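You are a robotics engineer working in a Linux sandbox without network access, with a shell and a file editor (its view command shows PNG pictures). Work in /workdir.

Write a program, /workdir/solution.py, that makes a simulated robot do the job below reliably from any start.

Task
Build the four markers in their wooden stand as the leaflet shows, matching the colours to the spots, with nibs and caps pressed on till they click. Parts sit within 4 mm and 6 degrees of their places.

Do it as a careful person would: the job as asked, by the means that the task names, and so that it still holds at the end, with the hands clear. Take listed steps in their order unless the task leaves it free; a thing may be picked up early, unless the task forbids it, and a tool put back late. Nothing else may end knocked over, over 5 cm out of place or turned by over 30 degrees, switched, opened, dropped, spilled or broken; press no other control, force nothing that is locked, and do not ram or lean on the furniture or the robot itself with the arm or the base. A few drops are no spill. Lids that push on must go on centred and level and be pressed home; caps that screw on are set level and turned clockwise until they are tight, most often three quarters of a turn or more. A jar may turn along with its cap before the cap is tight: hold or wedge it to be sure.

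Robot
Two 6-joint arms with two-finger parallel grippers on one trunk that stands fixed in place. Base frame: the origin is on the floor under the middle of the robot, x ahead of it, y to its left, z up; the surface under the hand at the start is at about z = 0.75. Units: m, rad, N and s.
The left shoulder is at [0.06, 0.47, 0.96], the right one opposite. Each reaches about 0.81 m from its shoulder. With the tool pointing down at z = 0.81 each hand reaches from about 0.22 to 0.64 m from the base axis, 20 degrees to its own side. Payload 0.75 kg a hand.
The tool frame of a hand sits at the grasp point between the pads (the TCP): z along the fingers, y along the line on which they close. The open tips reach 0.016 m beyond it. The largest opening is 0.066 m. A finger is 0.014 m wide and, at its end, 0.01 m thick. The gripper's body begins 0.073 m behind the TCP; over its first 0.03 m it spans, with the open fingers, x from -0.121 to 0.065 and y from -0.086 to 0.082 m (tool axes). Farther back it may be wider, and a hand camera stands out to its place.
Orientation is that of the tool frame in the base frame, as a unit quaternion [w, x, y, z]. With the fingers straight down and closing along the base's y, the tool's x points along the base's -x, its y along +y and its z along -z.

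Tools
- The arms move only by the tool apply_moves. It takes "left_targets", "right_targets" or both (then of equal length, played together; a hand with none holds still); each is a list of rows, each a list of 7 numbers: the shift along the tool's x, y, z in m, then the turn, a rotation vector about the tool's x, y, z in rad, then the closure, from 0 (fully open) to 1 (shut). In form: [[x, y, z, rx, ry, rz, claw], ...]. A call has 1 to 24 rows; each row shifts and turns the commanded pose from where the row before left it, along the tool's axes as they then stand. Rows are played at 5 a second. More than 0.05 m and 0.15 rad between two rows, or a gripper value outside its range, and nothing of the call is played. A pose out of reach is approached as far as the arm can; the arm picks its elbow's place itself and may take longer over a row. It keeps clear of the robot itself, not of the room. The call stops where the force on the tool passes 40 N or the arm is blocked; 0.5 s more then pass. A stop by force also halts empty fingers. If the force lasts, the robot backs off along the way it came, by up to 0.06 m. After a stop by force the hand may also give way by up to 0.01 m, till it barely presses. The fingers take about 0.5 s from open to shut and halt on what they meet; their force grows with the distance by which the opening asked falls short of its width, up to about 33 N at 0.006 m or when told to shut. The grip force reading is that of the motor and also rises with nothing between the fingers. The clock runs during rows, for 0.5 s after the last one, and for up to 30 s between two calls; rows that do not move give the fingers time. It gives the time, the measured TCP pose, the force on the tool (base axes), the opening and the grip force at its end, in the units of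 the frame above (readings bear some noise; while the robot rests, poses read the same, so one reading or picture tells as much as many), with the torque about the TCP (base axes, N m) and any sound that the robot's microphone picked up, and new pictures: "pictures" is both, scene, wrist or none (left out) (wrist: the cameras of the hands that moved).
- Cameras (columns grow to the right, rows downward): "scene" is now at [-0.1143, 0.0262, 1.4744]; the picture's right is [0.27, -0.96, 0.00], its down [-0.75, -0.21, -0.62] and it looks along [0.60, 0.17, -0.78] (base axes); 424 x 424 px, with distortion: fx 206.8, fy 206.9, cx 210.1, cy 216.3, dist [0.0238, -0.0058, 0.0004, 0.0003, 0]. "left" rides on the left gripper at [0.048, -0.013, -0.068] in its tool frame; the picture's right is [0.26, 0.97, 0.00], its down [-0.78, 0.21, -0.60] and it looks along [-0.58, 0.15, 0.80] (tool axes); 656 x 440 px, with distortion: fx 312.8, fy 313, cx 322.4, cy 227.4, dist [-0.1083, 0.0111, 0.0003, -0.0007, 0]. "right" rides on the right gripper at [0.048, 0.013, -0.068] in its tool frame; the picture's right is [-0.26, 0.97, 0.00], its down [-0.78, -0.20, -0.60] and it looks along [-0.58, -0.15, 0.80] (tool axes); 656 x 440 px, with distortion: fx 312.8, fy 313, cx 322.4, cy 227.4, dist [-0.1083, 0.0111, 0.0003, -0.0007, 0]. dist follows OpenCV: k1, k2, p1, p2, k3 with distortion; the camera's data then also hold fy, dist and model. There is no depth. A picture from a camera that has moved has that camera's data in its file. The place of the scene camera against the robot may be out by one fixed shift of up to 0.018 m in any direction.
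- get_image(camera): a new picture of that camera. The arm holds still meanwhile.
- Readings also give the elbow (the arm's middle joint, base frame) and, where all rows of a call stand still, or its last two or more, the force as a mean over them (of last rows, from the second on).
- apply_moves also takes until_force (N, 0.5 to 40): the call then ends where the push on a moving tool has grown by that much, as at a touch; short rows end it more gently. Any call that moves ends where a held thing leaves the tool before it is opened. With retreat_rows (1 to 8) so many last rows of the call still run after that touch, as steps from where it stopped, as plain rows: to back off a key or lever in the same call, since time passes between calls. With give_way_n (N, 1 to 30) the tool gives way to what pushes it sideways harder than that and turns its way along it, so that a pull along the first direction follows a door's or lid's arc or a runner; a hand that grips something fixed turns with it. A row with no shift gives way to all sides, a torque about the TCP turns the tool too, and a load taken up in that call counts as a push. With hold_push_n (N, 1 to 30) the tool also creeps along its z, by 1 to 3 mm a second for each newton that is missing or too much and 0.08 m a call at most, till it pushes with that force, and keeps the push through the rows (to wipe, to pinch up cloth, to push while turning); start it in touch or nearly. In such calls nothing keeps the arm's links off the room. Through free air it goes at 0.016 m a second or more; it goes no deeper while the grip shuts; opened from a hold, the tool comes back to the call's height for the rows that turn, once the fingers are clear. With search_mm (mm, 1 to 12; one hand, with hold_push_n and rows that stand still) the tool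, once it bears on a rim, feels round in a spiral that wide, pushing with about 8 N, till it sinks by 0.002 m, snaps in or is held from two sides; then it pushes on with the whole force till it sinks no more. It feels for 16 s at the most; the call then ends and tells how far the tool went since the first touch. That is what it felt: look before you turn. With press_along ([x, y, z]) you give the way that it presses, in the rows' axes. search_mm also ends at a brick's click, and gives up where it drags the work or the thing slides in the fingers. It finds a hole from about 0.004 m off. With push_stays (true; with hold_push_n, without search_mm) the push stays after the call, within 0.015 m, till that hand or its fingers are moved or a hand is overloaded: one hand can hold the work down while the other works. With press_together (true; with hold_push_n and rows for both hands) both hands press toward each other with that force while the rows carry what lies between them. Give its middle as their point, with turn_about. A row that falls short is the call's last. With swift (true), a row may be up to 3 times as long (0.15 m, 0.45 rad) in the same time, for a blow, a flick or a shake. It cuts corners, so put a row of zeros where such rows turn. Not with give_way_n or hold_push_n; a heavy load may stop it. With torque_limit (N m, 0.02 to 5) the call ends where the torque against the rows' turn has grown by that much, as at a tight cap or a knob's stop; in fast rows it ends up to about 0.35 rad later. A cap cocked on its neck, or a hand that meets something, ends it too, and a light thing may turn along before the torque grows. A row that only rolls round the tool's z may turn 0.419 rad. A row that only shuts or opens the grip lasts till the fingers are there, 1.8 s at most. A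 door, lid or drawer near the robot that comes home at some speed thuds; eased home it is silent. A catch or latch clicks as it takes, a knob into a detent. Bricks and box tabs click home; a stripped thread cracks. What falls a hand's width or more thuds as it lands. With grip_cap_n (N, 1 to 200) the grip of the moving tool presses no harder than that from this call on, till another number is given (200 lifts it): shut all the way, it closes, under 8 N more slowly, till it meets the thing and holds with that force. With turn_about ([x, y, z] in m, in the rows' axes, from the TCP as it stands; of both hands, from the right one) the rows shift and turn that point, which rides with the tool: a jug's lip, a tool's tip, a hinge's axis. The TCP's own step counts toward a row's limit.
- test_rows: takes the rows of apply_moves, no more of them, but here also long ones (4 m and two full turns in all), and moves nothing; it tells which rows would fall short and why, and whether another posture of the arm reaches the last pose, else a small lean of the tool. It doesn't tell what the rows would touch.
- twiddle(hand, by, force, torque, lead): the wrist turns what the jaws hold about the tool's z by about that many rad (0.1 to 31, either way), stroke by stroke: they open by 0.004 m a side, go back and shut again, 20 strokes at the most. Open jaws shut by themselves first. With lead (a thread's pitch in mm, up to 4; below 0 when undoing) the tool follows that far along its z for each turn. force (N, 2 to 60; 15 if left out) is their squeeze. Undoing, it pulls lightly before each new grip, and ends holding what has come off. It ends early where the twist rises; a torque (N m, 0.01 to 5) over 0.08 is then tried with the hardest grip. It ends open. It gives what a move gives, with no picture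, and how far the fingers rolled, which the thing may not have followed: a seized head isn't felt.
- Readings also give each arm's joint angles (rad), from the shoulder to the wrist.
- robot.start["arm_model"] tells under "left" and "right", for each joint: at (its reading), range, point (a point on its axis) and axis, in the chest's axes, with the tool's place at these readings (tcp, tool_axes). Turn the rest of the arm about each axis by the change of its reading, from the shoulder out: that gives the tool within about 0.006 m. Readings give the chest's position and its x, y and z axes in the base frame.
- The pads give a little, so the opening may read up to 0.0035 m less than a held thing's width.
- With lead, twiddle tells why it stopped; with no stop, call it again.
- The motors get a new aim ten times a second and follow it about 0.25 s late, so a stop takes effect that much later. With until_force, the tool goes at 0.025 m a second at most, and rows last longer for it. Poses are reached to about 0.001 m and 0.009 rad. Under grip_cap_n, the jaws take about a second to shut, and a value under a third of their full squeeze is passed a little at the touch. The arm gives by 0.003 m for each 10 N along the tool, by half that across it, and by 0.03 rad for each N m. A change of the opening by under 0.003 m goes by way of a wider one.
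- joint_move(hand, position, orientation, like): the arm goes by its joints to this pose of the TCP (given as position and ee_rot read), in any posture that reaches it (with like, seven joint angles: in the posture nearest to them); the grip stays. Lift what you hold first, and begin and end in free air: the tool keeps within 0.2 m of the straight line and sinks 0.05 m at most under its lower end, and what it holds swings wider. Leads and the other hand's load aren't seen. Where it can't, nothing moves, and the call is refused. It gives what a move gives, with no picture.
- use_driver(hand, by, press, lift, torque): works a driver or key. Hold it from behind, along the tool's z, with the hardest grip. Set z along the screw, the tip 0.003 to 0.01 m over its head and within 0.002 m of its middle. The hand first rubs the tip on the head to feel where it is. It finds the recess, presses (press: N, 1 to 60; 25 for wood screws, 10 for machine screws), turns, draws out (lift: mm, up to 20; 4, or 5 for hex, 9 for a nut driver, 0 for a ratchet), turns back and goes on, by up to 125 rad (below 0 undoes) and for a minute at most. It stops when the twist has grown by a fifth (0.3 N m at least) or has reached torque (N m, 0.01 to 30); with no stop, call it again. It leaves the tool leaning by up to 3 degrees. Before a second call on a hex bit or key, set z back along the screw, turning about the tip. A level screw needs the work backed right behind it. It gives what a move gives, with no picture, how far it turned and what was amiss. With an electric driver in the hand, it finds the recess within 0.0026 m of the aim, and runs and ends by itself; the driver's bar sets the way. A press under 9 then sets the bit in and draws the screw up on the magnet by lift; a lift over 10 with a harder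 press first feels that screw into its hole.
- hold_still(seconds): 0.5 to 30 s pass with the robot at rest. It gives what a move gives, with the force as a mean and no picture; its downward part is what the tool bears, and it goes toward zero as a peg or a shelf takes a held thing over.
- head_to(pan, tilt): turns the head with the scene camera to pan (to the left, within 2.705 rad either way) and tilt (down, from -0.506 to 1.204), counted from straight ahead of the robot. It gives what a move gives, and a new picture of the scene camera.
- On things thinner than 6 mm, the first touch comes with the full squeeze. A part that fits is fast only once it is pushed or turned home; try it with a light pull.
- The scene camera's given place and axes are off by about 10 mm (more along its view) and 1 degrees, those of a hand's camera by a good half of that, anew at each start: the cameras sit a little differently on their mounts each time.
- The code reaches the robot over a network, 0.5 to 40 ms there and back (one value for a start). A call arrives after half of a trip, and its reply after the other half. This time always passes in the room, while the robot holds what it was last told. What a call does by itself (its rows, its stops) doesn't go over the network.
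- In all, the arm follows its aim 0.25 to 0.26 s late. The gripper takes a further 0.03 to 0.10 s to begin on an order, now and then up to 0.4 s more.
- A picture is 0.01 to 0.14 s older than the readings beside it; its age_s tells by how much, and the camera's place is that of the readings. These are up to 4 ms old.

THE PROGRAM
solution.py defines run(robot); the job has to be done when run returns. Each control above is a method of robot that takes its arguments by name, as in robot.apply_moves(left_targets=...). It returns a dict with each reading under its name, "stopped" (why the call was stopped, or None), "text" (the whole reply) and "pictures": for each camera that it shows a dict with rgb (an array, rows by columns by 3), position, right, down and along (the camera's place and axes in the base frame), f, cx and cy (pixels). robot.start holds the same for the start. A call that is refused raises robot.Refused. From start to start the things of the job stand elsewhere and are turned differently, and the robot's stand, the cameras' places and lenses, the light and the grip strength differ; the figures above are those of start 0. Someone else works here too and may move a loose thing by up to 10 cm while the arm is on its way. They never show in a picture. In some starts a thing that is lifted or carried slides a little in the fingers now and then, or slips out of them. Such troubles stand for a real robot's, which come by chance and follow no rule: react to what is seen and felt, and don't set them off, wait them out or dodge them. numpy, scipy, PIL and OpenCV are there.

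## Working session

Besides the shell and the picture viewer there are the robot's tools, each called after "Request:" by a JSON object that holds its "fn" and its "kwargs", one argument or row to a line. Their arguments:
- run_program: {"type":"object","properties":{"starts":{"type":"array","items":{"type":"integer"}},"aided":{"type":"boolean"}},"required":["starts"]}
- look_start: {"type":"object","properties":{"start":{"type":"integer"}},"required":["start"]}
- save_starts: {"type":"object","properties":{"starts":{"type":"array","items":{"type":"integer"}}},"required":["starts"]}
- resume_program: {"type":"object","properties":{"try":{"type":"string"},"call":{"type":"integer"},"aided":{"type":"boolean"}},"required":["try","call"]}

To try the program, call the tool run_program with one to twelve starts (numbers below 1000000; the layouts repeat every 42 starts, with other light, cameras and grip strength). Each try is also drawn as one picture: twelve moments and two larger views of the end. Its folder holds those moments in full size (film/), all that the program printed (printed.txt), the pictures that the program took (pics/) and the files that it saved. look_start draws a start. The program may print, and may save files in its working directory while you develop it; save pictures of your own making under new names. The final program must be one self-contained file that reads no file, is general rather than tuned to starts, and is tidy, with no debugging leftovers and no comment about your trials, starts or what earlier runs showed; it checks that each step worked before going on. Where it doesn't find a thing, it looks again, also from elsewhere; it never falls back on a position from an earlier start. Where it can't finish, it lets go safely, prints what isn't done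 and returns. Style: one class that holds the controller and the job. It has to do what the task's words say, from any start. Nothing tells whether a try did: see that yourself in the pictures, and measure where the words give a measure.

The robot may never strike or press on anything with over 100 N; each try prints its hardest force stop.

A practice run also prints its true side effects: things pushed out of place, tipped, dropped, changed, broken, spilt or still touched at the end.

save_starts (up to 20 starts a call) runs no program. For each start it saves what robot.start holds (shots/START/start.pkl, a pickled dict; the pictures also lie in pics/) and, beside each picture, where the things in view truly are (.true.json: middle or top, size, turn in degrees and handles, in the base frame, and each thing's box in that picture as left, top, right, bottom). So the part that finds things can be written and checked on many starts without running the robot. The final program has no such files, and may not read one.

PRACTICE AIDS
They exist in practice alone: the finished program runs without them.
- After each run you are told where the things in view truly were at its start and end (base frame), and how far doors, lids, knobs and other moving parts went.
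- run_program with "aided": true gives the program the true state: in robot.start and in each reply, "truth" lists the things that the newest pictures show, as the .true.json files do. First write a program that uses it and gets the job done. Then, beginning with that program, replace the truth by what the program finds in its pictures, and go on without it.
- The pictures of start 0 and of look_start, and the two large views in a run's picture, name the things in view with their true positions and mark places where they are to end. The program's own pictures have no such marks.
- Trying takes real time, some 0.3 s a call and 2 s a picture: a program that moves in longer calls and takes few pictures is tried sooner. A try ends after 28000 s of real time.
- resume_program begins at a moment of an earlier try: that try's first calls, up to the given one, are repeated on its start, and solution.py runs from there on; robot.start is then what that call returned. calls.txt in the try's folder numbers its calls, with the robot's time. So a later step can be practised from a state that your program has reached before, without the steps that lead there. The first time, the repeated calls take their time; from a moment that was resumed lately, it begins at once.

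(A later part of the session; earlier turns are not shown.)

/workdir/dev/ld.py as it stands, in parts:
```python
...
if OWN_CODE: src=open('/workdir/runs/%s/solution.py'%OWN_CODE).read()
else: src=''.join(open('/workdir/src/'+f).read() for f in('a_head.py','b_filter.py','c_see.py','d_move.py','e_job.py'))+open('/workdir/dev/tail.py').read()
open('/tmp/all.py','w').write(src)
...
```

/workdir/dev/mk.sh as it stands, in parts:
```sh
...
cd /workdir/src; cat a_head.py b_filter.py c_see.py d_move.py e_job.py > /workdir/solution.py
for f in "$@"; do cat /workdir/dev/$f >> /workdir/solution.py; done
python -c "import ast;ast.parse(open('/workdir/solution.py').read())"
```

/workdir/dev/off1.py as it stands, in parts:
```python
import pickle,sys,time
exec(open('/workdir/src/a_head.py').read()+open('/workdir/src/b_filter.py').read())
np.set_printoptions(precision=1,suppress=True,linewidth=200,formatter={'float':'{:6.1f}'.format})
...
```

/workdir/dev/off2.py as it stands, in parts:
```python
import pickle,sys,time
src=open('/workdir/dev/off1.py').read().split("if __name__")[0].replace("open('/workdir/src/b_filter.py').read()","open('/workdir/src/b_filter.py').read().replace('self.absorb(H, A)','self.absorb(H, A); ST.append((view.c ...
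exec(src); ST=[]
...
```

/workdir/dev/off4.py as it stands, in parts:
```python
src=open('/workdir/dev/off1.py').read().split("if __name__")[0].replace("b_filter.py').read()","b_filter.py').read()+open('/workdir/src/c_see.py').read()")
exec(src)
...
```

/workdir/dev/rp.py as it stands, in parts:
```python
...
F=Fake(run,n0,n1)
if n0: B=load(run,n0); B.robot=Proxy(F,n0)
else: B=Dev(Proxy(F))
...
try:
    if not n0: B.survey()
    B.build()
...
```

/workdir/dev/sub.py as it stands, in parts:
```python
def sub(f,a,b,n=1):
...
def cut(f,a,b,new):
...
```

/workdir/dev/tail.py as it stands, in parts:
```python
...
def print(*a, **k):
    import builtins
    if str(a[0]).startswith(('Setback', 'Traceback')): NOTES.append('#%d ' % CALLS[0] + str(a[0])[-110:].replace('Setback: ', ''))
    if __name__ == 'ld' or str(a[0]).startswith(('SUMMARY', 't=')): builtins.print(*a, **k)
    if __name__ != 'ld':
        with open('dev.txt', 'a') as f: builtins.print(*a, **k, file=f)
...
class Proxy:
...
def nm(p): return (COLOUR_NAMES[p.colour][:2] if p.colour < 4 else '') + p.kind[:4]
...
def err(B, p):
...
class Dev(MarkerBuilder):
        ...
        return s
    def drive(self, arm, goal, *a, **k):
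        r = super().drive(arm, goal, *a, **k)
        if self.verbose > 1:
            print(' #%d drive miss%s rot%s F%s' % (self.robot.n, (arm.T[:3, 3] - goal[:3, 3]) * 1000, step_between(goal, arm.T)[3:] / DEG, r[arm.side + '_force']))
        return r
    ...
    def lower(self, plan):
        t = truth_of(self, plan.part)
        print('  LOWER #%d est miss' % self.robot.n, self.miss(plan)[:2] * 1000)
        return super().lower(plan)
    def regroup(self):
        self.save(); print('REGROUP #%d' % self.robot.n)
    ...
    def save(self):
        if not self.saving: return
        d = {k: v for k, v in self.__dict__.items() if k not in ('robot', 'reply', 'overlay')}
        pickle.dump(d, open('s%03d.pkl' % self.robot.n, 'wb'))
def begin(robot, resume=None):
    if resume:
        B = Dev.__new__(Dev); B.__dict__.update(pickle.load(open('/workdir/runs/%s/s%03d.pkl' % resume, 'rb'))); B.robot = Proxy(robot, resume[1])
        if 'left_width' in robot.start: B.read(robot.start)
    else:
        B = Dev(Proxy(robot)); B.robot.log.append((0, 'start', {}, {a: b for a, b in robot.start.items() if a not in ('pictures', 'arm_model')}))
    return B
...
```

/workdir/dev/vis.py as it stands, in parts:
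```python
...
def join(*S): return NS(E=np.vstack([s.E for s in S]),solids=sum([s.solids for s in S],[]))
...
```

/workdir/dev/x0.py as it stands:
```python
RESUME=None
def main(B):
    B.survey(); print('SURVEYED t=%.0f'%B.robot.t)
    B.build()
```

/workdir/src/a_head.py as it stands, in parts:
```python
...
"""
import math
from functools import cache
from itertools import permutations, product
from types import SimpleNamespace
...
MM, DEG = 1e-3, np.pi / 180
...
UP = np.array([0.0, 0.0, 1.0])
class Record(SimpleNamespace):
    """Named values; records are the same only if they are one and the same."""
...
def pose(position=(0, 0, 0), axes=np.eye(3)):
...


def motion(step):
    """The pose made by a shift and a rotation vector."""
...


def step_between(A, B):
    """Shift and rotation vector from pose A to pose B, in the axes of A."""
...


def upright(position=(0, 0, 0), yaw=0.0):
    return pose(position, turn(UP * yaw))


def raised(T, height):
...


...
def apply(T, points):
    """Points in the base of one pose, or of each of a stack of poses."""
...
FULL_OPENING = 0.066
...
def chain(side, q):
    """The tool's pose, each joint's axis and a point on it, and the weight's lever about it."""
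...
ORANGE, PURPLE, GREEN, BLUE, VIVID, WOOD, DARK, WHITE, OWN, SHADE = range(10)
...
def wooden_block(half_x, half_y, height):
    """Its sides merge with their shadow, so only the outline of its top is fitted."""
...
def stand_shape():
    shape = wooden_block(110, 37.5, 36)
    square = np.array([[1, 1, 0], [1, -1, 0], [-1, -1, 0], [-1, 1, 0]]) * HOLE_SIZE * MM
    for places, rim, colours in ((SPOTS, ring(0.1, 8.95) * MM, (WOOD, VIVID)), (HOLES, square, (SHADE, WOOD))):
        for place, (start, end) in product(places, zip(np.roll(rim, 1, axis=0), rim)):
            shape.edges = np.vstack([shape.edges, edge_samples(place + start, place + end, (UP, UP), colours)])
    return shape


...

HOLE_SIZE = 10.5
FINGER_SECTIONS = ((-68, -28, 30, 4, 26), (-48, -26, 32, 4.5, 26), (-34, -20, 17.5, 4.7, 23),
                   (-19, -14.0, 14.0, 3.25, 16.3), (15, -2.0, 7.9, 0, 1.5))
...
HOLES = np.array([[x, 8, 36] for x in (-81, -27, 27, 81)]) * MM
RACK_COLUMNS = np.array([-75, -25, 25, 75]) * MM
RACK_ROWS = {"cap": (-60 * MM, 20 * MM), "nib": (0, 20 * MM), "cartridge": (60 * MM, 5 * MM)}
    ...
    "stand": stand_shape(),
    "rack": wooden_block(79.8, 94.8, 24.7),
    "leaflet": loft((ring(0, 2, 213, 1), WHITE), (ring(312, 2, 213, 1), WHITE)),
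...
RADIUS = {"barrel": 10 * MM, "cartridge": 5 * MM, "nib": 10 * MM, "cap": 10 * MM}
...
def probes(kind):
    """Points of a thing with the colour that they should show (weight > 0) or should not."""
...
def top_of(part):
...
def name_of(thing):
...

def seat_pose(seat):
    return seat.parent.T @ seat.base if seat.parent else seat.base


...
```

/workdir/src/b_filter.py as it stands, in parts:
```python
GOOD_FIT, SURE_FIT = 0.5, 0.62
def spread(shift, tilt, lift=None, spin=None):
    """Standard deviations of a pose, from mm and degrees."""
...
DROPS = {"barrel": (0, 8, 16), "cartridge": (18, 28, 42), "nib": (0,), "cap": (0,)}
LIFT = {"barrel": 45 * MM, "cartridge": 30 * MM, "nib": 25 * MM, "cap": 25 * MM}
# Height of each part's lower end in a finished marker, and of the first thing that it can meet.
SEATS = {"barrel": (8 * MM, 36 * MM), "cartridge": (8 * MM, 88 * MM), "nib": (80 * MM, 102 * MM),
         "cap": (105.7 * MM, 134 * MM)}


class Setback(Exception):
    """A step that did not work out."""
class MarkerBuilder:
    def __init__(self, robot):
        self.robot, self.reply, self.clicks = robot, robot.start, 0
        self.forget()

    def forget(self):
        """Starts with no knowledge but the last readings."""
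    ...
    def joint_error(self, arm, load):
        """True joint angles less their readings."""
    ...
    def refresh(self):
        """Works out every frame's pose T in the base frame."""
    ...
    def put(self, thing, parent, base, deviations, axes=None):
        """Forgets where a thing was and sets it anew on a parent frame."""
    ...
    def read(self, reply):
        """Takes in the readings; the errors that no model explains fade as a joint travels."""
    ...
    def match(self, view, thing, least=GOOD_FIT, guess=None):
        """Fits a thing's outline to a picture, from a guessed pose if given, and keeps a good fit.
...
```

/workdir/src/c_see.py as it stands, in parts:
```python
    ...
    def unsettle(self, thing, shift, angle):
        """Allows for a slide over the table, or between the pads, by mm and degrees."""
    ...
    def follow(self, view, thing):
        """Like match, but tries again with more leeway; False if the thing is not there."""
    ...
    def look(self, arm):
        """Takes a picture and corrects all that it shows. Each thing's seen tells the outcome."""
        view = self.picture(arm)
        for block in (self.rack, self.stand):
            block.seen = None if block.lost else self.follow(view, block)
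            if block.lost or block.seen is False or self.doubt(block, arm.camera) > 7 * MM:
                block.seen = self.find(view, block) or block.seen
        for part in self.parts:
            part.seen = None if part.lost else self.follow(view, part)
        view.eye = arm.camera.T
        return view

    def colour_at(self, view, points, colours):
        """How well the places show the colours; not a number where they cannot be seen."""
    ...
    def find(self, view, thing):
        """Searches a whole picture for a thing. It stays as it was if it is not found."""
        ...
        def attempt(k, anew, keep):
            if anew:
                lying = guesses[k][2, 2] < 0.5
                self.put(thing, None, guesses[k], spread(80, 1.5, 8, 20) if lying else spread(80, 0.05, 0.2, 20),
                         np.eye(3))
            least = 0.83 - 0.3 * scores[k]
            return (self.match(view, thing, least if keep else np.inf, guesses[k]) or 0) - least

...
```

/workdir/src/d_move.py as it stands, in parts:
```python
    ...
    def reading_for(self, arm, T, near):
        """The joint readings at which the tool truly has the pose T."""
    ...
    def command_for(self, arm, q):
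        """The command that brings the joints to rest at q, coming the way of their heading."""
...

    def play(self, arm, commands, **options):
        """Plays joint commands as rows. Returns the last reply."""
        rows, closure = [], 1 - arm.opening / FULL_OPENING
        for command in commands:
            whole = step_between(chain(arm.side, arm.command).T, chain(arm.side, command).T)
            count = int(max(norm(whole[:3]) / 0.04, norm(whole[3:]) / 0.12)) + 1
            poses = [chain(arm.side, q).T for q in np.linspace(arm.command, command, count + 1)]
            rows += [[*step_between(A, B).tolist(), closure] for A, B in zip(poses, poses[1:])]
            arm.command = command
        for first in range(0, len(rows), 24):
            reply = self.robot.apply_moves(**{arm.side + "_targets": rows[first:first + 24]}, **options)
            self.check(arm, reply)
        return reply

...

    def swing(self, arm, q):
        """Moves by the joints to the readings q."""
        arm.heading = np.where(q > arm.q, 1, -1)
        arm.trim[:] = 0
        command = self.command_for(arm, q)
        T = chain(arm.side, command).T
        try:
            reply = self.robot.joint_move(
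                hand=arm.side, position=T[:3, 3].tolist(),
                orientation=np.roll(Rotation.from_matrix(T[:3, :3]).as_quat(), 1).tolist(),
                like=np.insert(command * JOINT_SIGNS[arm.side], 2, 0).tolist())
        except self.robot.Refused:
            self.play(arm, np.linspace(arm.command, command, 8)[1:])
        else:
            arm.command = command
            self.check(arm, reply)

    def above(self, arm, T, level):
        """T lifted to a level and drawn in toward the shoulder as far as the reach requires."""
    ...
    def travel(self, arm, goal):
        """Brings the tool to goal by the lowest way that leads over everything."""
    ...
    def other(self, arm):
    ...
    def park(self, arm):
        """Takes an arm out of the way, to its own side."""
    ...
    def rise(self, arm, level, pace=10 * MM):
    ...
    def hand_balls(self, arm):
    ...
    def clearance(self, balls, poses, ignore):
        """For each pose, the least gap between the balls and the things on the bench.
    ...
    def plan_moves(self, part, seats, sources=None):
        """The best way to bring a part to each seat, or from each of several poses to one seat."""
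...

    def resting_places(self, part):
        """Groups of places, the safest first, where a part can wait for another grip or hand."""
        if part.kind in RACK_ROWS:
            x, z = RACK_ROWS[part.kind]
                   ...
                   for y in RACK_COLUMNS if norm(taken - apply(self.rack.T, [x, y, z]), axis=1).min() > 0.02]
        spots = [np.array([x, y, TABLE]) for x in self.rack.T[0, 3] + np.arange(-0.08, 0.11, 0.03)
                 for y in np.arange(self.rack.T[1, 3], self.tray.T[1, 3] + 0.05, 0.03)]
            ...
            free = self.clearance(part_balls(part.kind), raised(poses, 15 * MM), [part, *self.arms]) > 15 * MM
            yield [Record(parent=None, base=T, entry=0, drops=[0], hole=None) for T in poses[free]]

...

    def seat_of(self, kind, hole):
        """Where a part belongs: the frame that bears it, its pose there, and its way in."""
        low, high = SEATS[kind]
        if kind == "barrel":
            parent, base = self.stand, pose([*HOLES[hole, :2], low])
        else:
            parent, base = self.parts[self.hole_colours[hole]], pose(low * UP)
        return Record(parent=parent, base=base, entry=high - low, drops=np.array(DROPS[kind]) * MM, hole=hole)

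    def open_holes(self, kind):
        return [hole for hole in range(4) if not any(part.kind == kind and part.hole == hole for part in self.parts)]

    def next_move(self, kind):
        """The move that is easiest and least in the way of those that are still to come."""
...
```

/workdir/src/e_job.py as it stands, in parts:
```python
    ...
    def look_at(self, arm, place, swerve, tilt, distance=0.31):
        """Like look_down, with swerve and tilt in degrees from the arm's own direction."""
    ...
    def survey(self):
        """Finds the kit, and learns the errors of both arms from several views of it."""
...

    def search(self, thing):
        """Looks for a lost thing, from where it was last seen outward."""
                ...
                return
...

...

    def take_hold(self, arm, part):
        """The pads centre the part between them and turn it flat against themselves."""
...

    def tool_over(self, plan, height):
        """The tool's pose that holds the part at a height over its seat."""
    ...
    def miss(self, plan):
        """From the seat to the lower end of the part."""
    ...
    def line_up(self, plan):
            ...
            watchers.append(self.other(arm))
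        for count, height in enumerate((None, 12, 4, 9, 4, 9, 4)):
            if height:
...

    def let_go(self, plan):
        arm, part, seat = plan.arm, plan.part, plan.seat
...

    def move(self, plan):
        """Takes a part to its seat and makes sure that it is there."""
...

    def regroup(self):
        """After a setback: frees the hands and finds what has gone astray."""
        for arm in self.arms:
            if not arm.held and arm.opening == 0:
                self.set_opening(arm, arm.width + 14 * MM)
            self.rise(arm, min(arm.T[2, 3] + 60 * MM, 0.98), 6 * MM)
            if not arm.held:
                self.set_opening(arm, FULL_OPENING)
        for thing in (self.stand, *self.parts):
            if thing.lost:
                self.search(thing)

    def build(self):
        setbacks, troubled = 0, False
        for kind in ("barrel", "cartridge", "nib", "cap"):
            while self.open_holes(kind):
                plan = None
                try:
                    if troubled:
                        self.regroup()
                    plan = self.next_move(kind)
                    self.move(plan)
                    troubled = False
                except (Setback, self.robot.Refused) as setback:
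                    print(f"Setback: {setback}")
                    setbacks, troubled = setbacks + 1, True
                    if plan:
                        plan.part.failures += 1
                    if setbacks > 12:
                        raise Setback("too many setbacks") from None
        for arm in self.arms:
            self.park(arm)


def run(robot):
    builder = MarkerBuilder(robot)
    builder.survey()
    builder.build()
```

```bash
cd /workdir; cat > /tmp/e1.py <<'E'
import sys; sys.path.insert(0,'/workdir/dev')
from sub import *
# ---- seats with a gate
sub('src/b_filter.py','''# Height of each part's lower end in a finished marker, and of the first thing that it can meet.
SEATS = {"barrel": (8 * MM, 36 * MM), "cartridge": (8 * MM, 88 * MM), "nib": (80 * MM, 102 * MM),
         "cap": (105.7 * MM, 134 * MM)}
''','''# Heights in mm of each part's lower end: in a finished marker, where it meets a tight fit on its way
# there, and where it first meets anything.
SEATS = {"barrel": (8, 36, 36), "cartridge": (8, 88, 88), "nib": (80, 88, 102), "cap": (105.7, 134, 134)}
''')
cut('src/d_move.py','    def play(self','    def swing(','''    def play(self, arm, commands):
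        """Plays joint commands as rows."""
        rows, closure = [], 1 - arm.opening / FULL_OPENING
        for command in commands:
            whole = step_between(chain(arm.side, arm.command).T, chain(arm.side, command).T)
            count = int(max(norm(whole[:3]) / 0.04, norm(whole[3:]) / 0.12)) + 1
            poses = [chain(arm.side, q).T for q in np.linspace(arm.command, command, count + 1)]
            rows += [[*step_between(A, B).tolist(), closure] for A, B in zip(poses, poses[1:])]
            arm.command = command
        for first in range(0, len(rows), 24):
            self.check(arm, self.robot.apply_moves(**{arm.side + "_targets": rows[first:first + 24]}))

    def check(self, moved, reply):
        """Reads the reply to a move, and gives up the step if it was stopped or a part was lost."""
        self.read(reply)
        if reply["stopped"]:
            moved.command = self.command_for(moved, moved.q)
        for arm in self.arms:
            if arm.held and arm.width < 2 * RADIUS[arm.held.kind] - 5 * MM:
                part, arm.held = arm.held, None
                self.put(part, None, part.T, np.zeros(6))
                part.lost = True
                raise Setback(f"the {name_of(part)} slipped out")
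        if reply["stopped"]:
            raise Setback(reply["stopped"])

    def set_opening(self, arm, opening):
        arm.opening = min(opening, FULL_OPENING)
        self.play(arm, [arm.command] * 2)

    def steer(self, arm, q, goals, pace):
        """Moves the tool from the readings q straight through the goals, pace at a row.

        A joint that turns round first takes up its play. Returns the readings aimed at.
        """
        start, command, commands = chain(arm.side, q + self.joint_error(arm, arm.load)).T, arm.command, []
        for A, B in zip([start, *goals], goals):
            step = step_between(A, B)
            count = int(max(norm(step[:3]), norm(step[3:]) / 5) / pace) + 1
            for share in np.arange(1, count + 1) / count:
                aim = self.reading_for(arm, A @ motion(step * share), q)
                moves = abs(aim - q) > 1.1e-3
                turning = moves & (np.sign(aim - q) != arm.heading)
                arm.heading = np.where(moves, np.sign(aim - q), arm.heading)
                if turning.any():
                    command = np.where(turning, self.command_for(arm, q), command)
                    commands.append(command)
                q = np.where(moves, aim, q)
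                command = np.where(moves, self.command_for(arm, q), command)
                commands.append(command)
        self.play(arm, commands + [command] * 2)
        return q

    def drive(self, arm, goal, pace=15 * MM):
        """Moves the tool straight through free air, and learns from its miss."""
        start = arm.q
        aim = self.steer(arm, start, [goal], pace)
        arm.trim += 0.5 * (arm.q - aim) * (aim != start) * np.where([arm.heading > 0, arm.heading < 0], 1, 0.4)

''')
cut('src/d_move.py','    def seat_of(','    def open_holes','''    def seat_of(self, kind, hole):
        """Where a part belongs: the frame that bears it, its pose there, and its way in."""
        low, gate, entry = np.array(SEATS[kind]) * MM
        if kind == "barrel":
            parent, base = self.stand, pose([*HOLES[hole, :2], low])
        else:
            parent, base = self.parts[self.hole_colours[hole]], pose(low * UP)
        return make_seat(parent, base, hole, gate - low, entry - low, np.array(DROPS[kind]) * MM)

''')
cut('src/d_move.py','    def resting_places(','        spots = [','''    def rack_seats(self, part):
        """The free holes in the rack's row for a kind of part."""
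        if part.kind not in RACK_ROWS:
            return []
        x, z = RACK_ROWS[part.kind]
        taken = [other.T[:3, 3] for other in self.parts if not other.lost]
        return [make_seat(self.rack, pose([x, y, z]), None, RACK_TOP - z, RACK_TOP - z) for y in RACK_COLUMNS
                if norm(taken - apply(self.rack.T, [x, y, z]), axis=1).min() > 0.02]

    def resting_places(self, part):
        """Groups of places, the safest first, where a part can wait for another grip or hand."""
        yield self.rack_seats(part)
''')
sub('src/d_move.py','yield [Record(parent=None, base=T, entry=0, drops=[0], hole=None) for T in poses[free]]','yield [make_seat(None, T) for T in poses[free]]')
sub('src/a_head.py','''def seat_pose(seat):''','''def make_seat(parent, base, hole=None, gate=0, entry=0, drops=(0,)):
    """A place for a part. Over it lie: a tight fit at gate, a first touch at entry, heights to let go."""
    return Record(parent=parent, base=base, hole=hole, gate=gate, entry=entry, drops=drops)


def seat_pose(seat):''')
sub('src/a_head.py','RACK_COLUMNS = np.array','RACK_TOP = 24.7 * MM\nRACK_COLUMNS = np.array')
sub('src/a_head.py','wooden_block(79.8, 94.8, 24.7)','wooden_block(79.8, 94.8, RACK_TOP / MM)')
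sub('src/a_head.py','HOLE_SIZE = 10.5\n','')
sub('src/a_head.py','* HOLE_SIZE * MM','* 10.5 * MM')

cut('src/e_job.py','    def search(self','    def take_hold','''    def find_in_seats(self, view, part):
        """Tries whether a part has dropped into a free seat. Nibs and caps then sit on it loosely."""
        kept = part.parent, part.base, part.lost, self.covariance.copy()
        seats = [self.seat_of(part.kind, hole) for hole in self.open_holes(part.kind)] + self.rack_seats(part)
        pressed = part.kind in PRESSED
        for seat, height in product(seats, (0, 8 * MM) if pressed else [0]):
            deviations = spread(1.5, 4, 3, 0) if pressed else spread(0.5, 0.6, 0.5, 1)
            self.put(part, seat.parent, raised(seat.base, height), deviations)
            marks = probes(part.kind)
            marks = apply(part.T, marks[(marks[:, 3] == OWN) & (marks[:, 4] > 0), :3][-1])
            if self.colour_at(view, marks[None], part.colour)[0] > 0.5 and self.match(view, part, SURE_FIT, True):
                if not pressed and seat.hole is not None and self.hole_colours[seat.hole] == part.colour:
                    part.hole = seat.hole
                return True
        part.parent, part.base, part.lost, self.covariance = kept
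        self.refresh()
        return False

    def search(self, thing):
        """Looks for a lost thing, from where it was last seen outward, then once more from aside."""
        last = thing.T[:3, 3].copy()
        places = sorted(product(self.rack.T[0, 3] + np.array([-0.07, 0.09]), np.arange(-0.3, 0.6, 0.17)),
                        key=lambda place: norm(place - last[:2]))
        holders = [arm for arm in self.arms if arm.held]
        for count, place in enumerate([last, last, *places, *places[:5]]):
            arm = (holders or [self.arms[int(place[1] < 0)]])[0]
            swerve = (-30, 30)[count % 2]
            view = self.look_at(arm, np.array(place), swerve, -10, 0.34)
            if not thing.lost or self.find(view, thing) or (thing in self.parts and self.find_in_seats(view, thing)):
                self.look_at(arm, thing.T[:3, 3], -swerve, 15, 0.3)
                if thing.seen is not False:
                    return
                thing.lost, thing.hole = True, None
        raise Setback(f"the {name_of(thing)} was not found")

    # ------------------------------------------------------------------------------------- the job

    def pick(self, plan):
        """Comes down on a part in two stages, each with a look at it, then grips and lifts it."""
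        arm, part = plan.arm, plan.part
        planned, seen = part.T, False

        def goal(height):
            return self.above(arm, raised(part.T @ plan.grip, height), 0)

        self.park(self.other(arm))
        over = top_of(part) + 28 * MM - goal(0)[2, 3]
        self.travel(arm, goal(over + 10 * MM))
        arm.opening = plan.opening
        for height in (over, 12 * MM):
            self.drive(arm, goal(height))
            self.look(arm)
            seen = seen or part.seen
            if part.seen is False or not (seen or part.parent is self.rack):
                part.lost = True
                raise Setback(f"the {name_of(part)} is not where it was")
            if shifted(planned, part.T) or self.clearance(self.hand_balls(arm), goal(0), [part, *self.arms]) < -MM:
                raise Setback(f"things have shifted around the {name_of(part)}")
        self.drive(arm, goal(0), 6 * MM)
        self.set_opening(arm, 0)
        if not -4 * MM < arm.width - 2 * RADIUS[part.kind] < 2 * MM:
            raise Setback(f"the fingers did not close on the {name_of(part)}")
        self.take_hold(arm, part)
        self.rise(arm, arm.T[2, 3] + LIFT[part.kind], 6 * MM)
        self.look(arm)

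''')
cut('src/e_job.py','        for count, height in enumerate((None','    def let_go','''        heights = [None, seat.entry + 12 * MM] + 3 * [seat.gate + 4 * MM]
        for count, height in enumerate(heights):
            if count > 2:
                self.drive(arm, self.tool_over(plan, height + 5 * MM), 5 * MM)
            if count:
                self.drive(arm, self.tool_over(plan, height), (15 if count == 1 else 5) * MM)
            self.unsettle(part, 0.3, 0.4)
            for watcher in watchers[-1 if count > 1 else 0:]:
                self.look(watcher)
            if self.stand.seen is False:
                self.stand.lost = True
                raise Setback("the stand is not where it was")
            if shifted(place, seat_pose(seat)) or shifted(grip, part.base):
                raise Setback(f"the {name_of(part)} or its seat has shifted")
            if count > 1 and norm(self.miss(plan)[:2]) < 1.5 * MM:
                break
        return watchers[-1]

    def lower(self, plan):
        """Lowers the part in steps, each of which it has to follow; nibs and caps till they click."""
        arm, part, seat = plan.arm, plan.part, plan.seat
        pressed = seat.hole is not None and part.kind in PRESSED
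        end, clicks = -MM if pressed else plan.drop, self.clicks
        heights = [*np.arange(seat.gate - 8 * MM, end + 4 * MM, -12 * MM), end]
        aim, goals = arm.q, [self.tool_over(plan, seat.gate + 2 * MM)]
        for height in heights + pressed * [*np.arange(-4, -26, -3) * MM]:
            aim, goals = self.steer(arm, aim, goals + [self.tool_over(plan, height)], 4 * MM), []
            reached = self.miss(plan)[2]
            if self.clicks > clicks:
                break
            if reached > max(height, 0) + 4.5 * MM and height != -MM:
                if pressed or reached > seat.gate - 25 * MM:
                    raise Setback(f"the {name_of(part)} did not go in")
                break
        self.play(arm, [self.command_for(arm, arm.q)])
        if pressed and self.clicks == clicks:
            raise Setback(f"the {name_of(part)} did not click")

''')
cut('src/e_job.py','    def regroup(self','\0' if 0 else '    builder.build()','''    def regroup(self):
        """After a setback: frees the hands and lifts them clear."""
        for arm in self.arms:
            if not arm.held and arm.opening == 0:
                self.set_opening(arm, arm.width + 14 * MM)
            self.rise(arm, min(arm.T[2, 3] + 60 * MM, 0.98), 6 * MM)
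            if not arm.held:
                self.set_opening(arm, FULL_OPENING)

    def build(self):
        """Fills the stand, one kind of part after the other."""
        setbacks, troubled = 0, False
        for kind in SEATS:
            while self.open_holes(kind):
                plan = None
                try:
                    if troubled:
                        self.regroup()
                    for thing in (self.stand, *self.parts):
                        if thing.lost:
                            self.search(thing)
                    if self.open_holes(kind):
                        plan = self.next_move(kind)
                        self.move(plan)
                    troubled = False
                except self.setbacks as setback:
                    print(f"Setback: {setback}")
                    setbacks, troubled = setbacks + 1, True
                    if plan:
                        plan.part.failures += 1
                    if setbacks > 24:
                        raise Setback("too many setbacks") from None

    def withdraw(self):
        """Sets down what is still held, and takes both hands away."""
        for arm in self.arms:
            with suppress(*self.setbacks):
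                if arm.held:
                    self.regroup()
                    plans = [plan for places in filter(None, self.resting_places(arm.held))
                             for plan in self.plan_moves(arm.held, places) if plan.merit > -np.inf]
                    if plans:
                        self.move(max(plans, key=lambda plan: plan.merit))
        for arm in self.arms:
            with suppress(*self.setbacks):
                self.park(arm)

    def take_stock(self):
        """Surveys the kit, from the beginning again if the pictures do not add up."""
        for _ in range(3):
            try:
                return self.survey()
            except self.setbacks as setback:
                print(f"Setback: {setback}")
                self.forget()
        raise Setback("the kit could not be made out")

    def work(self):
        try:
            self.take_stock()
            self.build()
        except Setback as setback:
            missing = [name_of(part) for part in self.parts if part.hole is None] or ["all"]
            print(f"Not finished, as {setback}. Not in place: {', '.join(missing)}.")
        self.withdraw()


def run(robot):
    MarkerBuilder(robot).work()
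''')
sub('src/e_job.py','    MarkerBuilder(robot).work()\n    builder.build()','    MarkerBuilder(robot).work()')
sub('src/b_filter.py','''        self.robot, self.reply, self.clicks = robot, robot.start, 0
''','''        self.robot, self.reply, self.clicks = robot, robot.start, 0
        self.setbacks = Setback, robot.Refused
''')
sub('src/b_filter.py','LIFT = {','PRESSED = ("nib", "cap")\nLIFT = {')
sub('src/a_head.py','import math\n','import math\nfrom contextlib import suppress\n')
sub('src/a_head.py','def upright(','''def shifted(A, B):
    """Whether two poses differ by more than a plan allows for."""
    step = step_between(A, B)
    return norm(step[:3]) > 8 * MM or norm(step[3:]) > 7 * DEG


def upright(''')
sub('src/e_job.py','''            if self.colour_at(view, marks[None], part.colour)[0] > 0.5 and self.match(view, part, SURE_FIT, True):''','''            shows = self.colour_at(view, marks[None], part.colour)[0] > 0.5
            if shows and (self.match(view, part, SURE_FIT) or 0) >= SURE_FIT:''')
# wider priors in searches; loose parts are looked for at once
sub('src/c_see.py','''                lying = guesses[k][2, 2] < 0.5
                self.put(thing, None, guesses[k], spread(80, 1.5, 8, 20) if lying else spread(80, 0.05, 0.2, 20),
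                         np.eye(3))
''','''                lying = spread(80, 12, 15, 20) if self.calibrated else spread(80, 1.5, 8, 20)
                deviations = lying if guesses[k][2, 2] < 0.5 else spread(80, 0.05, 0.2, 20)
                self.put(thing, None, guesses[k], deviations, np.eye(3))
''')
sub('src/c_see.py','''            part.seen = None if part.lost else self.follow(view, part)
''','''            part.seen = None if part.lost else self.follow(view, part)
            if part.seen is False and part.parent is None and self.calibrated:
                part.seen = self.find(view, part)
''')
# dev tail
cut('dev/tail.py','    def drive(self','    def move(self','''    def steer(self, arm, q, goals, pace):
        r = super().steer(arm, q, goals, pace)
        if self.verbose > 1 or getattr(self, 'lowering', 0):
            print(' #%d steer miss%s rot%s F%s' % (self.robot.n, (arm.T[:3, 3] - goals[-1][:3, 3]) * 1000, step_between(goals[-1], arm.T)[3:] / DEG, self.reply[arm.side + '_force']), self.miss(self.job) * 1000 if getattr(self, 'lowering', 0) else '')
        return r
''')
sub('dev/tail.py','''        return super().lower(plan)
''','''        self.lowering = 1
        try: return super().lower(plan)
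        finally: self.lowering = 0
    def search(self, thing):
        print('SEARCH #%d' % self.robot.n, nm(thing)); self.focus = thing
        super().search(thing)
        print('FOUND #%d' % self.robot.n, err(self, thing), thing.parent and thing.parent.kind, thing.hole)
''')
sub('dev/tail.py',"if k not in ('robot', 'reply', 'overlay')","if k not in ('robot', 'reply', 'overlay', 'setbacks')")
sub('dev/tail.py',"B.robot = Proxy(robot, resume[1])","B.robot = Proxy(robot, resume[1]); B.setbacks = Setback, robot.Refused")
sub('dev/tail.py',"('Setback', 'Traceback')","('Setback', 'Traceback', 'Not fin')")
sub('dev/rp.py',"B.robot=Proxy(F,n0)","B.robot=Proxy(F,n0); B.setbacks=Setback,F.Refused")
sub('dev/rp.py',"B.survey()","B.take_stock()")
open('/workdir/dev/x0.py','w').write('''RESUME=None
def main(B):
    B.work()
''')
E
python /tmp/e1.py; tail -5 src/e_job.py; dev/mk.sh tail.py x0.py; python -m pyflakes solution.py 2>&1 | head
```

```text
        self.withdraw()


def run(robot):
    MarkerBuilder(robot).work()
python3.13: No module named pyflakes
```

Request:
{"fn": "run_program", "kwargs": {
  "starts": [132,128],
  "aided": true
}}

```text
start 132: the program ran to its end; ended at 790 s after 568 calls; force stops 0; side effects: none; picture: runs/022_start132/film.png
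truly, at the start (base frame, m): marker stand middle [0.561, 0.089, 0.768], turned 165.0 degrees; orange marker barrel middle [0.51, 0.328, 0.775], turned -83.0 degrees; orange ink cartridge middle [0.57, -0.105, 0.802], turned -90.0 degrees; purple marker barrel middle [0.512, 0.425, 0.775], turned -90.0 degrees; purple ink cartridge middle [0.57, -0.205, 0.802], turned -90.0 degrees; green marker barrel middle [0.512, 0.275, 0.775], turned -90.0 degrees; blue marker barrel middle [0.512, 0.375, 0.775], turned -90.0 degrees; blue ink cartridge middle [0.57, -0.155, 0.802], turned -90.0 degrees; marker nib middle [0.51, -0.055, 0.797], turned -90.0 degrees; orange round cap middle [0.45, -0.205, 0.789], turned -90.0 degrees; marker nib middle [0.51, -0.105, 0.797], turned -90.0 degrees; purple round cap middle [0.45, -0.155, 0.789], turned -90.0 degrees; marker nib middle [0.51, -0.155, 0.797], turned -90.0 degrees; green round cap middle [0.45, -0.105, 0.789], turned -90.0 degrees; marker nib middle [0.51, -0.205, 0.797], turned -90.0 degrees; blue round cap middle [0.45, -0.055, 0.789], turned -90.0 degrees
truly, at the end (base frame, m): marker stand middle [0.563, 0.088, 0.768], turned 165.0 degrees; orange marker barrel middle [0.639, 0.059, 0.802], turned -105.0 degrees; orange ink cartridge middle [0.639, 0.059, 0.813], turned -68.0 degrees; purple marker barrel middle [0.587, 0.074, 0.802], turned -105.0 degrees; green marker barrel middle [0.535, 0.088, 0.802], turned -105.0 degrees; blue marker barrel middle [0.483, 0.102, 0.802], turned -105.0 degrees; marker nib middle [0.51, -0.055, 0.797], turned -90.0 degrees; orange round cap middle [0.45, -0.205, 0.789], turned -90.0 degrees; marker nib middle [0.535, 0.088, 0.865], turned -135.0 degrees; purple round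 cap middle [0.45, -0.155, 0.789], turned -90.0 degrees; marker nib middle [0.587, 0.074, 0.865], turned -153.0 degrees; green round cap middle [0.45, -0.105, 0.789], turned -90.0 degrees; marker nib middle [0.483, 0.102, 0.865], turned -165.0 degrees; blue round cap middle [0.45, -0.055, 0.789], turned -90.0 degrees; wooden pumpkin middle [0.46, 0.58, 0.775], turned -90.0 degrees; wooden pumpkin middle [0.46, 0.64, 0.775], turned -90.0 degrees
SUMMARY ['#106 the purple barrel did not go in', '#152 refused', '#192 refused', '#276 the green cartridge did not go in', '#318 refused', '#516 no way to bring a nib to its place', '#520 no way to bring a nib to its place', '#522 no way to bring a nib to its place', '#524 no way to bring a nib to its place', '#526 no way to bring a nib to its place', '#528 no way to bring a nib to its place', '#530 no way to bring a nib to its place', '#532 no way to bring a nib to its place', '#534 no way to bring a nib to its place', '#536 no way to bring a nib to its place', '#538 no way to bring a nib to its place', '#540 no way to bring a nib to its place', '#542 no way to bring a nib to its place', '#544 no way to bring a nib to its place', '#546 no way to bring a nib to its place', '#548 no way to bring a nib to its place', '#550 no way to bring a nib to its place', '#552 no way to bring a nib to its place', '#554 no way to bring a nib to its place', '#556 no way to bring a nib to its place', '#558 no way to bring a nib to its place', '#560 no way to bring a nib to its place', '#562 no way to bring a nib to its place', '#562 Not finished, as too many setbacks. Not in place: orange cap, purple cap, green cap, blue cap, nib.']
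t=790 calls=565 cpu=154

start 128: the program ran to its end; ended at 911 s after 718 calls; force stops 0; side effects: none; picture: runs/022_start128/film.png
truly, at the start (base frame, m): marker stand middle [0.5, 0.107, 0.768], turned 166.0 degrees; orange marker barrel middle [0.462, 0.375, 0.775], turned -90.0 degrees; orange ink cartridge middle [0.52, -0.055, 0.802], turned -90.0 degrees; purple marker barrel middle [0.462, 0.475, 0.775], turned -90.0 degrees; purple ink cartridge middle [0.52, -0.155, 0.802], turned -90.0 degrees; green marker barrel middle [0.466, 0.329, 0.775], turned -87.0 degrees; green ink cartridge middle [0.52, -0.005, 0.802], turned -90.0 degrees; blue marker barrel middle [0.462, 0.411, 0.775], turned -89.0 degrees; blue ink cartridge middle [0.52, -0.105, 0.802], turned -90.0 degrees; marker nib middle [0.46, -0.005, 0.797], turned -90.0 degrees; orange round cap middle [0.4, -0.155, 0.789], turned -90.0 degrees; marker nib middle [0.46, -0.055, 0.797], turned -90.0 degrees; purple round cap middle [0.4, -0.105, 0.789], turned -90.0 degrees; marker nib middle [0.46, -0.105, 0.797], turned -90.0 degrees; green round cap middle [0.4, -0.055, 0.789], turned -90.0 degrees; marker nib middle [0.46, -0.155, 0.797], turned -90.0 degrees
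truly, at the end (base frame, m): marker stand middle [0.502, 0.103, 0.768], turned 166.0 degrees; orange marker barrel middle [0.58, 0.077, 0.802], turned -104.0 degrees; purple marker barrel middle [0.527, 0.089, 0.802], turned -104.0 degrees; green marker barrel middle [0.475, 0.102, 0.802], turned -104.0 degrees; blue marker barrel middle [0.422, 0.115, 0.802], turned -104.0 degrees; marker nib middle [0.475, 0.102, 0.865], turned -133.0 degrees; orange round cap middle [0.58, 0.077, 0.883], turned -75.0 degrees; marker nib middle [0.527, 0.089, 0.865], turned -164.0 degrees; purple round cap middle [0.527, 0.089, 0.883], turned -30.0 degrees; marker nib middle [0.58, 0.077, 0.865], turned -149.0 degrees; green round cap middle [0.475, 0.102, 0.883], turned -59.0 degrees; blue round cap middle [0.422, 0.115, 0.883], turned -59.0 degrees; wooden pumpkin middle [0.41, 0.63, 0.775], turned -90.0 degrees; crimper frame middle [0.433, -0.535, 0.803], turned -90.0 degrees; wooden pumpkin middle [0.41, 0.69, 0.775], turned -90.0 degrees; plywood bat middle [0.458, 0.622, 0.772], turned -90.0 degrees
SUMMARY ['#54 refused', '#69 the purple barrel did not go in', '#109 refused', '#181 refused', '#193 the green barrel did not go in', '#213 the green barrel did not go in', '#232 the green barrel did not go in', '#418 refused']
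t=911 calls=714 cpu=118
```

```bash
cd /workdir; grep -v "look" runs/022_start132/dev.txt | cut -c1-170 | head -150
```

```text
MOVE #38 orbarr left tilt 60 h 52 drop 16 hole 0 merit 0.78 t=46
  LOWER #65 est miss [-0.4 1.4]
 #66 steer miss[-0.3 -0.1 -1.1] rot[-0.2 0.1 0.1] F[-11.7, 10.4, 6.4] [-0.4 0.1 18.9]
 #67 steer miss[-0.2 0.0 -0.8] rot[-0.3 0.1 -0.1] F[-10.1, 11.0, 6.6] [-0.3 0.1 15.2]
MOVE #72 pubarr left tilt 60 h 64 drop 0 hole 1 merit 0.89 t=88
  LOWER #105 est miss [0.7 -0.7]
 #106 steer miss[1.7 -0.4 5.8] rot[0.2 -0.7 -0.0] F[-8.0, 7.4, 7.9] [2.4 -0.8 25.8]
Setback: the purple barrel did not go in
REGROUP #106
MOVE #109 pubarr left tilt 60 h 63 drop 0 hole 1 merit 1.50 t=142
  LOWER #127 est miss [-0.6 -0.4]
 #128 steer miss[1.9 0.2 1.8] rot[-0.1 -0.5 -0.1] F[-2.9, 4.1, 4.0] [2.3 0.0 21.8]
 #129 steer miss[1.6 0.2 1.8] rot[-0.1 -0.4 -0.1] F[-5.9, 6.4, 5.4] [2.0 0.0 9.8]
 #130 steer miss[1.3 0.8 2.4] rot[-0.2 -0.4 -0.0] F[-8.1, 9.2, 5.9] [1.7 0.8 2.4]
MOVE #135 blbarr left tilt 60 h 52 drop 0 hole 3 merit 0.93 t=172
   refused after #152 it found no way there; nothing moved
  LOWER #166 est miss [-0.9 0.5]
 #167 steer miss[0.4 -0.1 -0.6] rot[-0.0 -0.0 0.1] F[-5.7, 6.1, 5.4] [0.4 -0.0 19.4]
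 #168 steer miss[1.0 -0.5 -0.5] rot[-0.1 -0.0 0.2] F[-6.2, 8.9, 6.2] [1.1 -0.4 7.6]
 #169 steer miss[1.1 0.9 -0.4] rot[-0.2 0.1 0.2] F[-5.6, 7.4, 6.4] [1.1 1.2 -0.4]
MOVE #174 grbarr left tilt 70 h 63 drop 16 hole 2 merit 0.69 t=224
   refused after #192 it found no way there; nothing moved
  LOWER #203 est miss [1.4 -0.1]
 #204 steer miss[0.1 -0.4 0.9] rot[-0.0 -0.3 0.1] F[-7.0, 7.5, 6.3] [0.4 -0.4 20.9]
 #205 steer miss[0.0 -0.2 0.7] rot[-0.0 -0.2 0.0] F[-7.0, 9.4, 5.8] [0.2 -0.2 16.7]
MOVE #210 blcart right tilt 45 h 87 drop 18 hole 3 merit 1.39 t=273
  LOWER #238 est miss [-0.1 -1.2]
 #239 steer miss[-0.0 0.2 -1.4] rot[-0.1 0.0 -0.2] F[3.8, 5.8, 4.9] [-0.0 0.1 70.6]
 #240 steer miss[-0.0 0.7 0.4] rot[-0.2 -0.2 -0.3] F[2.5, 3.8, 4.0] [0.1 0.9 60.4]
 #241 steer miss[0.7 0.6 1.6] rot[0.0 -0.3 -0.3] F[2.9, 4.0, 4.6] [1.2 0.9 49.6]
 #242 steer miss[0.7 0.5 0.4] rot[0.0 -0.2 -0.1] F[2.9, 3.8, 4.9] [0.9 0.6 36.4]
 #243 steer miss[0.3 0.4 0.3] rot[-0.1 -0.1 -0.1] F[3.1, 4.7, 4.5] [0.4 0.5 24.3]
 #244 steer miss[0.6 0.7 -0.6] rot[-0.1 -0.1 -0.1] F[3.2, 4.3, 3.6] [0.6 0.9 17.4]
MOVE #249 grcart right tilt 55 h 87 drop 18 hole 2 merit 1.03 t=325
  LOWER #275 est miss [0.1 -1.5]
 #276 steer miss[2.8 0.2 8.6] rot[0.6 -0.9 -0.0] F[7.9, 6.9, 8.6] [4.0 1.2 80.6]
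Setback: the green cartridge did not go in
REGROUP #276
MOVE #279 grcart right tilt 55 h 88 drop 18 hole 2 merit 1.30 t=365
  LOWER #292 est miss [-0.5 0.8]
 #293 steer miss[1.4 -0.2 -0.3] rot[-0.1 -0.1 0.3] F[3.0, 2.6, 4.6] [1.0 0.2 71.7]
 #294 steer miss[0.6 -0.5 -0.4] rot[-0.3 0.0 0.2] F[1.6, 1.0, 4.5] [0.1 -0.2 59.6]
 #295 steer miss[-0.4 -1.0 -4.5] rot[-0.4 0.3 0.1] F[-11.1, -10.4, 2.2] [-1.1 -1.2 43.5]
 #296 steer miss[1.6 -0.1 -1.9] rot[-0.1 -0.2 0.2] F[3.6, 1.7, 3.5] [1.5 0.3 34.1]
 #297 steer miss[0.8 1.2 0.2] rot[-0.2 -0.3 0.1] F[3.7, 2.2, 3.7] [0.7 1.7 24.2]
 #298 steer miss[0.6 1.3 -0.6] rot[-0.2 -0.2 0.3] F[2.0, 2.4, 4.1] [0.3 1.8 17.4]
MOVE #303 pucart right tilt 60 h 74 drop 42 hole 1 merit 0.80 t=394
   refused after #318 it found no way there; nothing moved
  LOWER #329 est miss [-0.8 0.7]
 #330 steer miss[0.4 -0.2 0.9] rot[0.3 0.1 0.0] F[2.9, 2.4, 4.9] [0.5 -0.4 72.9]
 #331 steer miss[-0.1 0.0 0.3] rot[0.1 0.2 0.0] F[-3.7, -2.8, 4.6] [-0.2 -0.3 60.3]
 #332 steer miss[-0.0 -1.0 1.2] rot[0.0 0.1 -0.0] F[-0.3, -0.4, 4.1] [-0.0 -1.2 49.2]
 #333 steer miss[-0.2 -0.9 1.3] rot[-0.0 0.2 -0.0] F[-0.2, -0.4, 5.0] [-0.4 -1.1 43.2]
MOVE #338 orcart right tilt 25 h 73 drop 0 hole None merit 0.48 t=439
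  LOWER #362 est miss [1.2 0.4]
 #363 steer miss[-1.0 1.0 -1.0] rot[0.1 -0.1 -0.2] F[4.5, 2.8, 4.4] [-0.7 1.0 10.7]
 #364 steer miss[-1.0 0.8 -0.1] rot[0.1 -0.2 -0.2] F[3.1, 3.1, 3.3] [-0.7 0.8 -0.1]
MOVE #369 orcart left tilt 55 h 87 drop 18 hole 0 merit 0.83 t=480
  LOWER #395 est miss [0.4 -0.3]
 #396 steer miss[-0.1 0.6 -1.4] rot[-0.0 -0.3 -0.2] F[5.1, -1.7, 4.2] [-0.0 0.1 70.6]
 #397 steer miss[-0.6 0.6 -1.0] rot[0.1 -0.1 -0.2] F[4.8, -2.2, 4.4] [-0.8 0.3 59.0]
 #398 steer miss[-0.1 0.2 0.3] rot[0.1 -0.4 -0.2] F[4.3, -1.8, 4.8] [-0.1 -0.4 48.3]
 #399 steer miss[-1.1 0.7 0.2] rot[0.1 -0.3 -0.1] F[5.9, -2.0, 4.5] [-1.1 0.1 36.2]
 #400 steer miss[-0.8 1.5 -1.9] rot[0.3 -0.0 -0.3] F[-2.2, 1.2, 3.6] [-1.3 1.2 22.1]
 #401 steer miss[-0.5 1.3 -2.0] rot[0.3 -0.1 -0.2] F[-0.7, -0.7, 3.7] [-0.8 1.0 16.0]
MOVE #406 nib right tilt 45 h 26 drop 0 hole 3 merit 0.59 t=525
  LOWER #433 est miss [-0.1 1.3]
 #434 steer miss[0.8 0.7 2.6] rot[0.2 -0.0 0.1] F[0.0, -1.1, 5.9] [0.9 0.7 1.6]
 #435 steer miss[1.3 1.9 6.1] rot[0.0 -0.6 0.1] F[0.7, 1.4, 7.2] [1.4 2.1 2.1]
   #436 None ['heard: snap']
 #436 steer miss[1.5 2.2 7.9] rot[0.0 -0.8 -0.1] F[2.9, 4.9, 8.5] [1.8 2.4 0.9]
MOVE #441 nib right tilt 55 h 26 drop 0 hole 1 merit 0.49 t=571
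  LOWER #473 est miss [-0.7 0.5]
 #474 steer miss[0.8 -0.8 1.8] rot[-0.1 -0.3 0.0] F[-3.1, -2.4, 5.2] [0.8 -0.6 0.8]
 #475 steer miss[1.2 -0.1 5.7] rot[-0.2 -0.8 0.0] F[1.8, 1.3, 5.3] [1.4 0.2 1.7]
 #476 steer miss[1.3 0.1 8.5] rot[-0.2 -0.9 0.0] F[-9.0, -10.1, 7.0] [1.5 0.5 1.5]
   #477 None ['heard: snap']
 #477 steer miss[1.2 0.2 9.2] rot[-0.2 -0.9 0.0] F[-15.8, -14.7, 7.7] [1.5 0.5 -0.8]
MOVE #482 nib right tilt 55 h 26 drop 0 hole 2 merit 0.55 t=627
  LOWER #507 est miss [0.5 -0.3]
 #508 steer miss[0.4 0.2 1.9] rot[-0.0 -0.1 0.0] F[1.1, 1.2, 4.6] [0.4 0.2 0.9]
 #509 steer miss[0.8 0.7 5.1] rot[0.0 -0.5 -0.1] F[3.2, 2.1, 6.2] [1.0 0.9 1.1]
 #510 steer miss[1.0 0.8 8.1] rot[0.1 -0.7 -0.1] F[-1.0, -1.8, 6.5] [1.2 1.1 1.1]
   #511 None ['heard: snap']
 #511 steer miss[0.7 1.0 9.9] rot[-0.0 -0.7 0.0] F[-9.7, -9.0, 9.5] [0.8 1.2 -0.1]
Setback: no way to bring a nib to its place
REGROUP #516
Setback: no way to bring a nib to its place
REGROUP #520
Setback: no way to bring a nib to its place
REGROUP #522
Setback: no way to bring a nib to its place
REGROUP #524
Setback: no way to bring a nib to its place
REGROUP #526
Setback: no way to bring a nib to its place
REGROUP #528
Setback: no way to bring a nib to its place
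REGROUP #530
Setback: no way to bring a nib to its place
REGROUP #532
Setback: no way to bring a nib to its place
REGROUP #534
Setback: no way to bring a nib to its place
REGROUP #536
Setback: no way to bring a nib to its place
REGROUP #538
Setback: no way to bring a nib to its place
REGROUP #540
Setback: no way to bring a nib to its place
REGROUP #542
Setback: no way to bring a nib to its place
REGROUP #544
Setback: no way to bring a nib to its place
REGROUP #546
Setback: no way to bring a nib to its place
REGROUP #548
Setback: no way to bring a nib to its place
REGROUP #550
Setback: no way to bring a nib to its place
REGROUP #552
Setback: no way to bring a nib to its place
REGROUP #554
Setback: no way to bring a nib to its place
REGROUP #556
Setback: no way to bring a nib to its place
REGROUP #558
Setback: no way to bring a nib to its place
REGROUP #560
Setback: no way to bring a nib to its place
Not finished, as too many setbacks. Not in place: orange cap, purple cap, green cap, blue cap, nib.
SUMMARY ['#106 the purple barrel did not go in', '#152 refused', '#192 refused', '#276 the green cartridge did not go in', '#318 refused', '#516 no way to bring a nib to 
t=790 calls=565 cpu=154
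```

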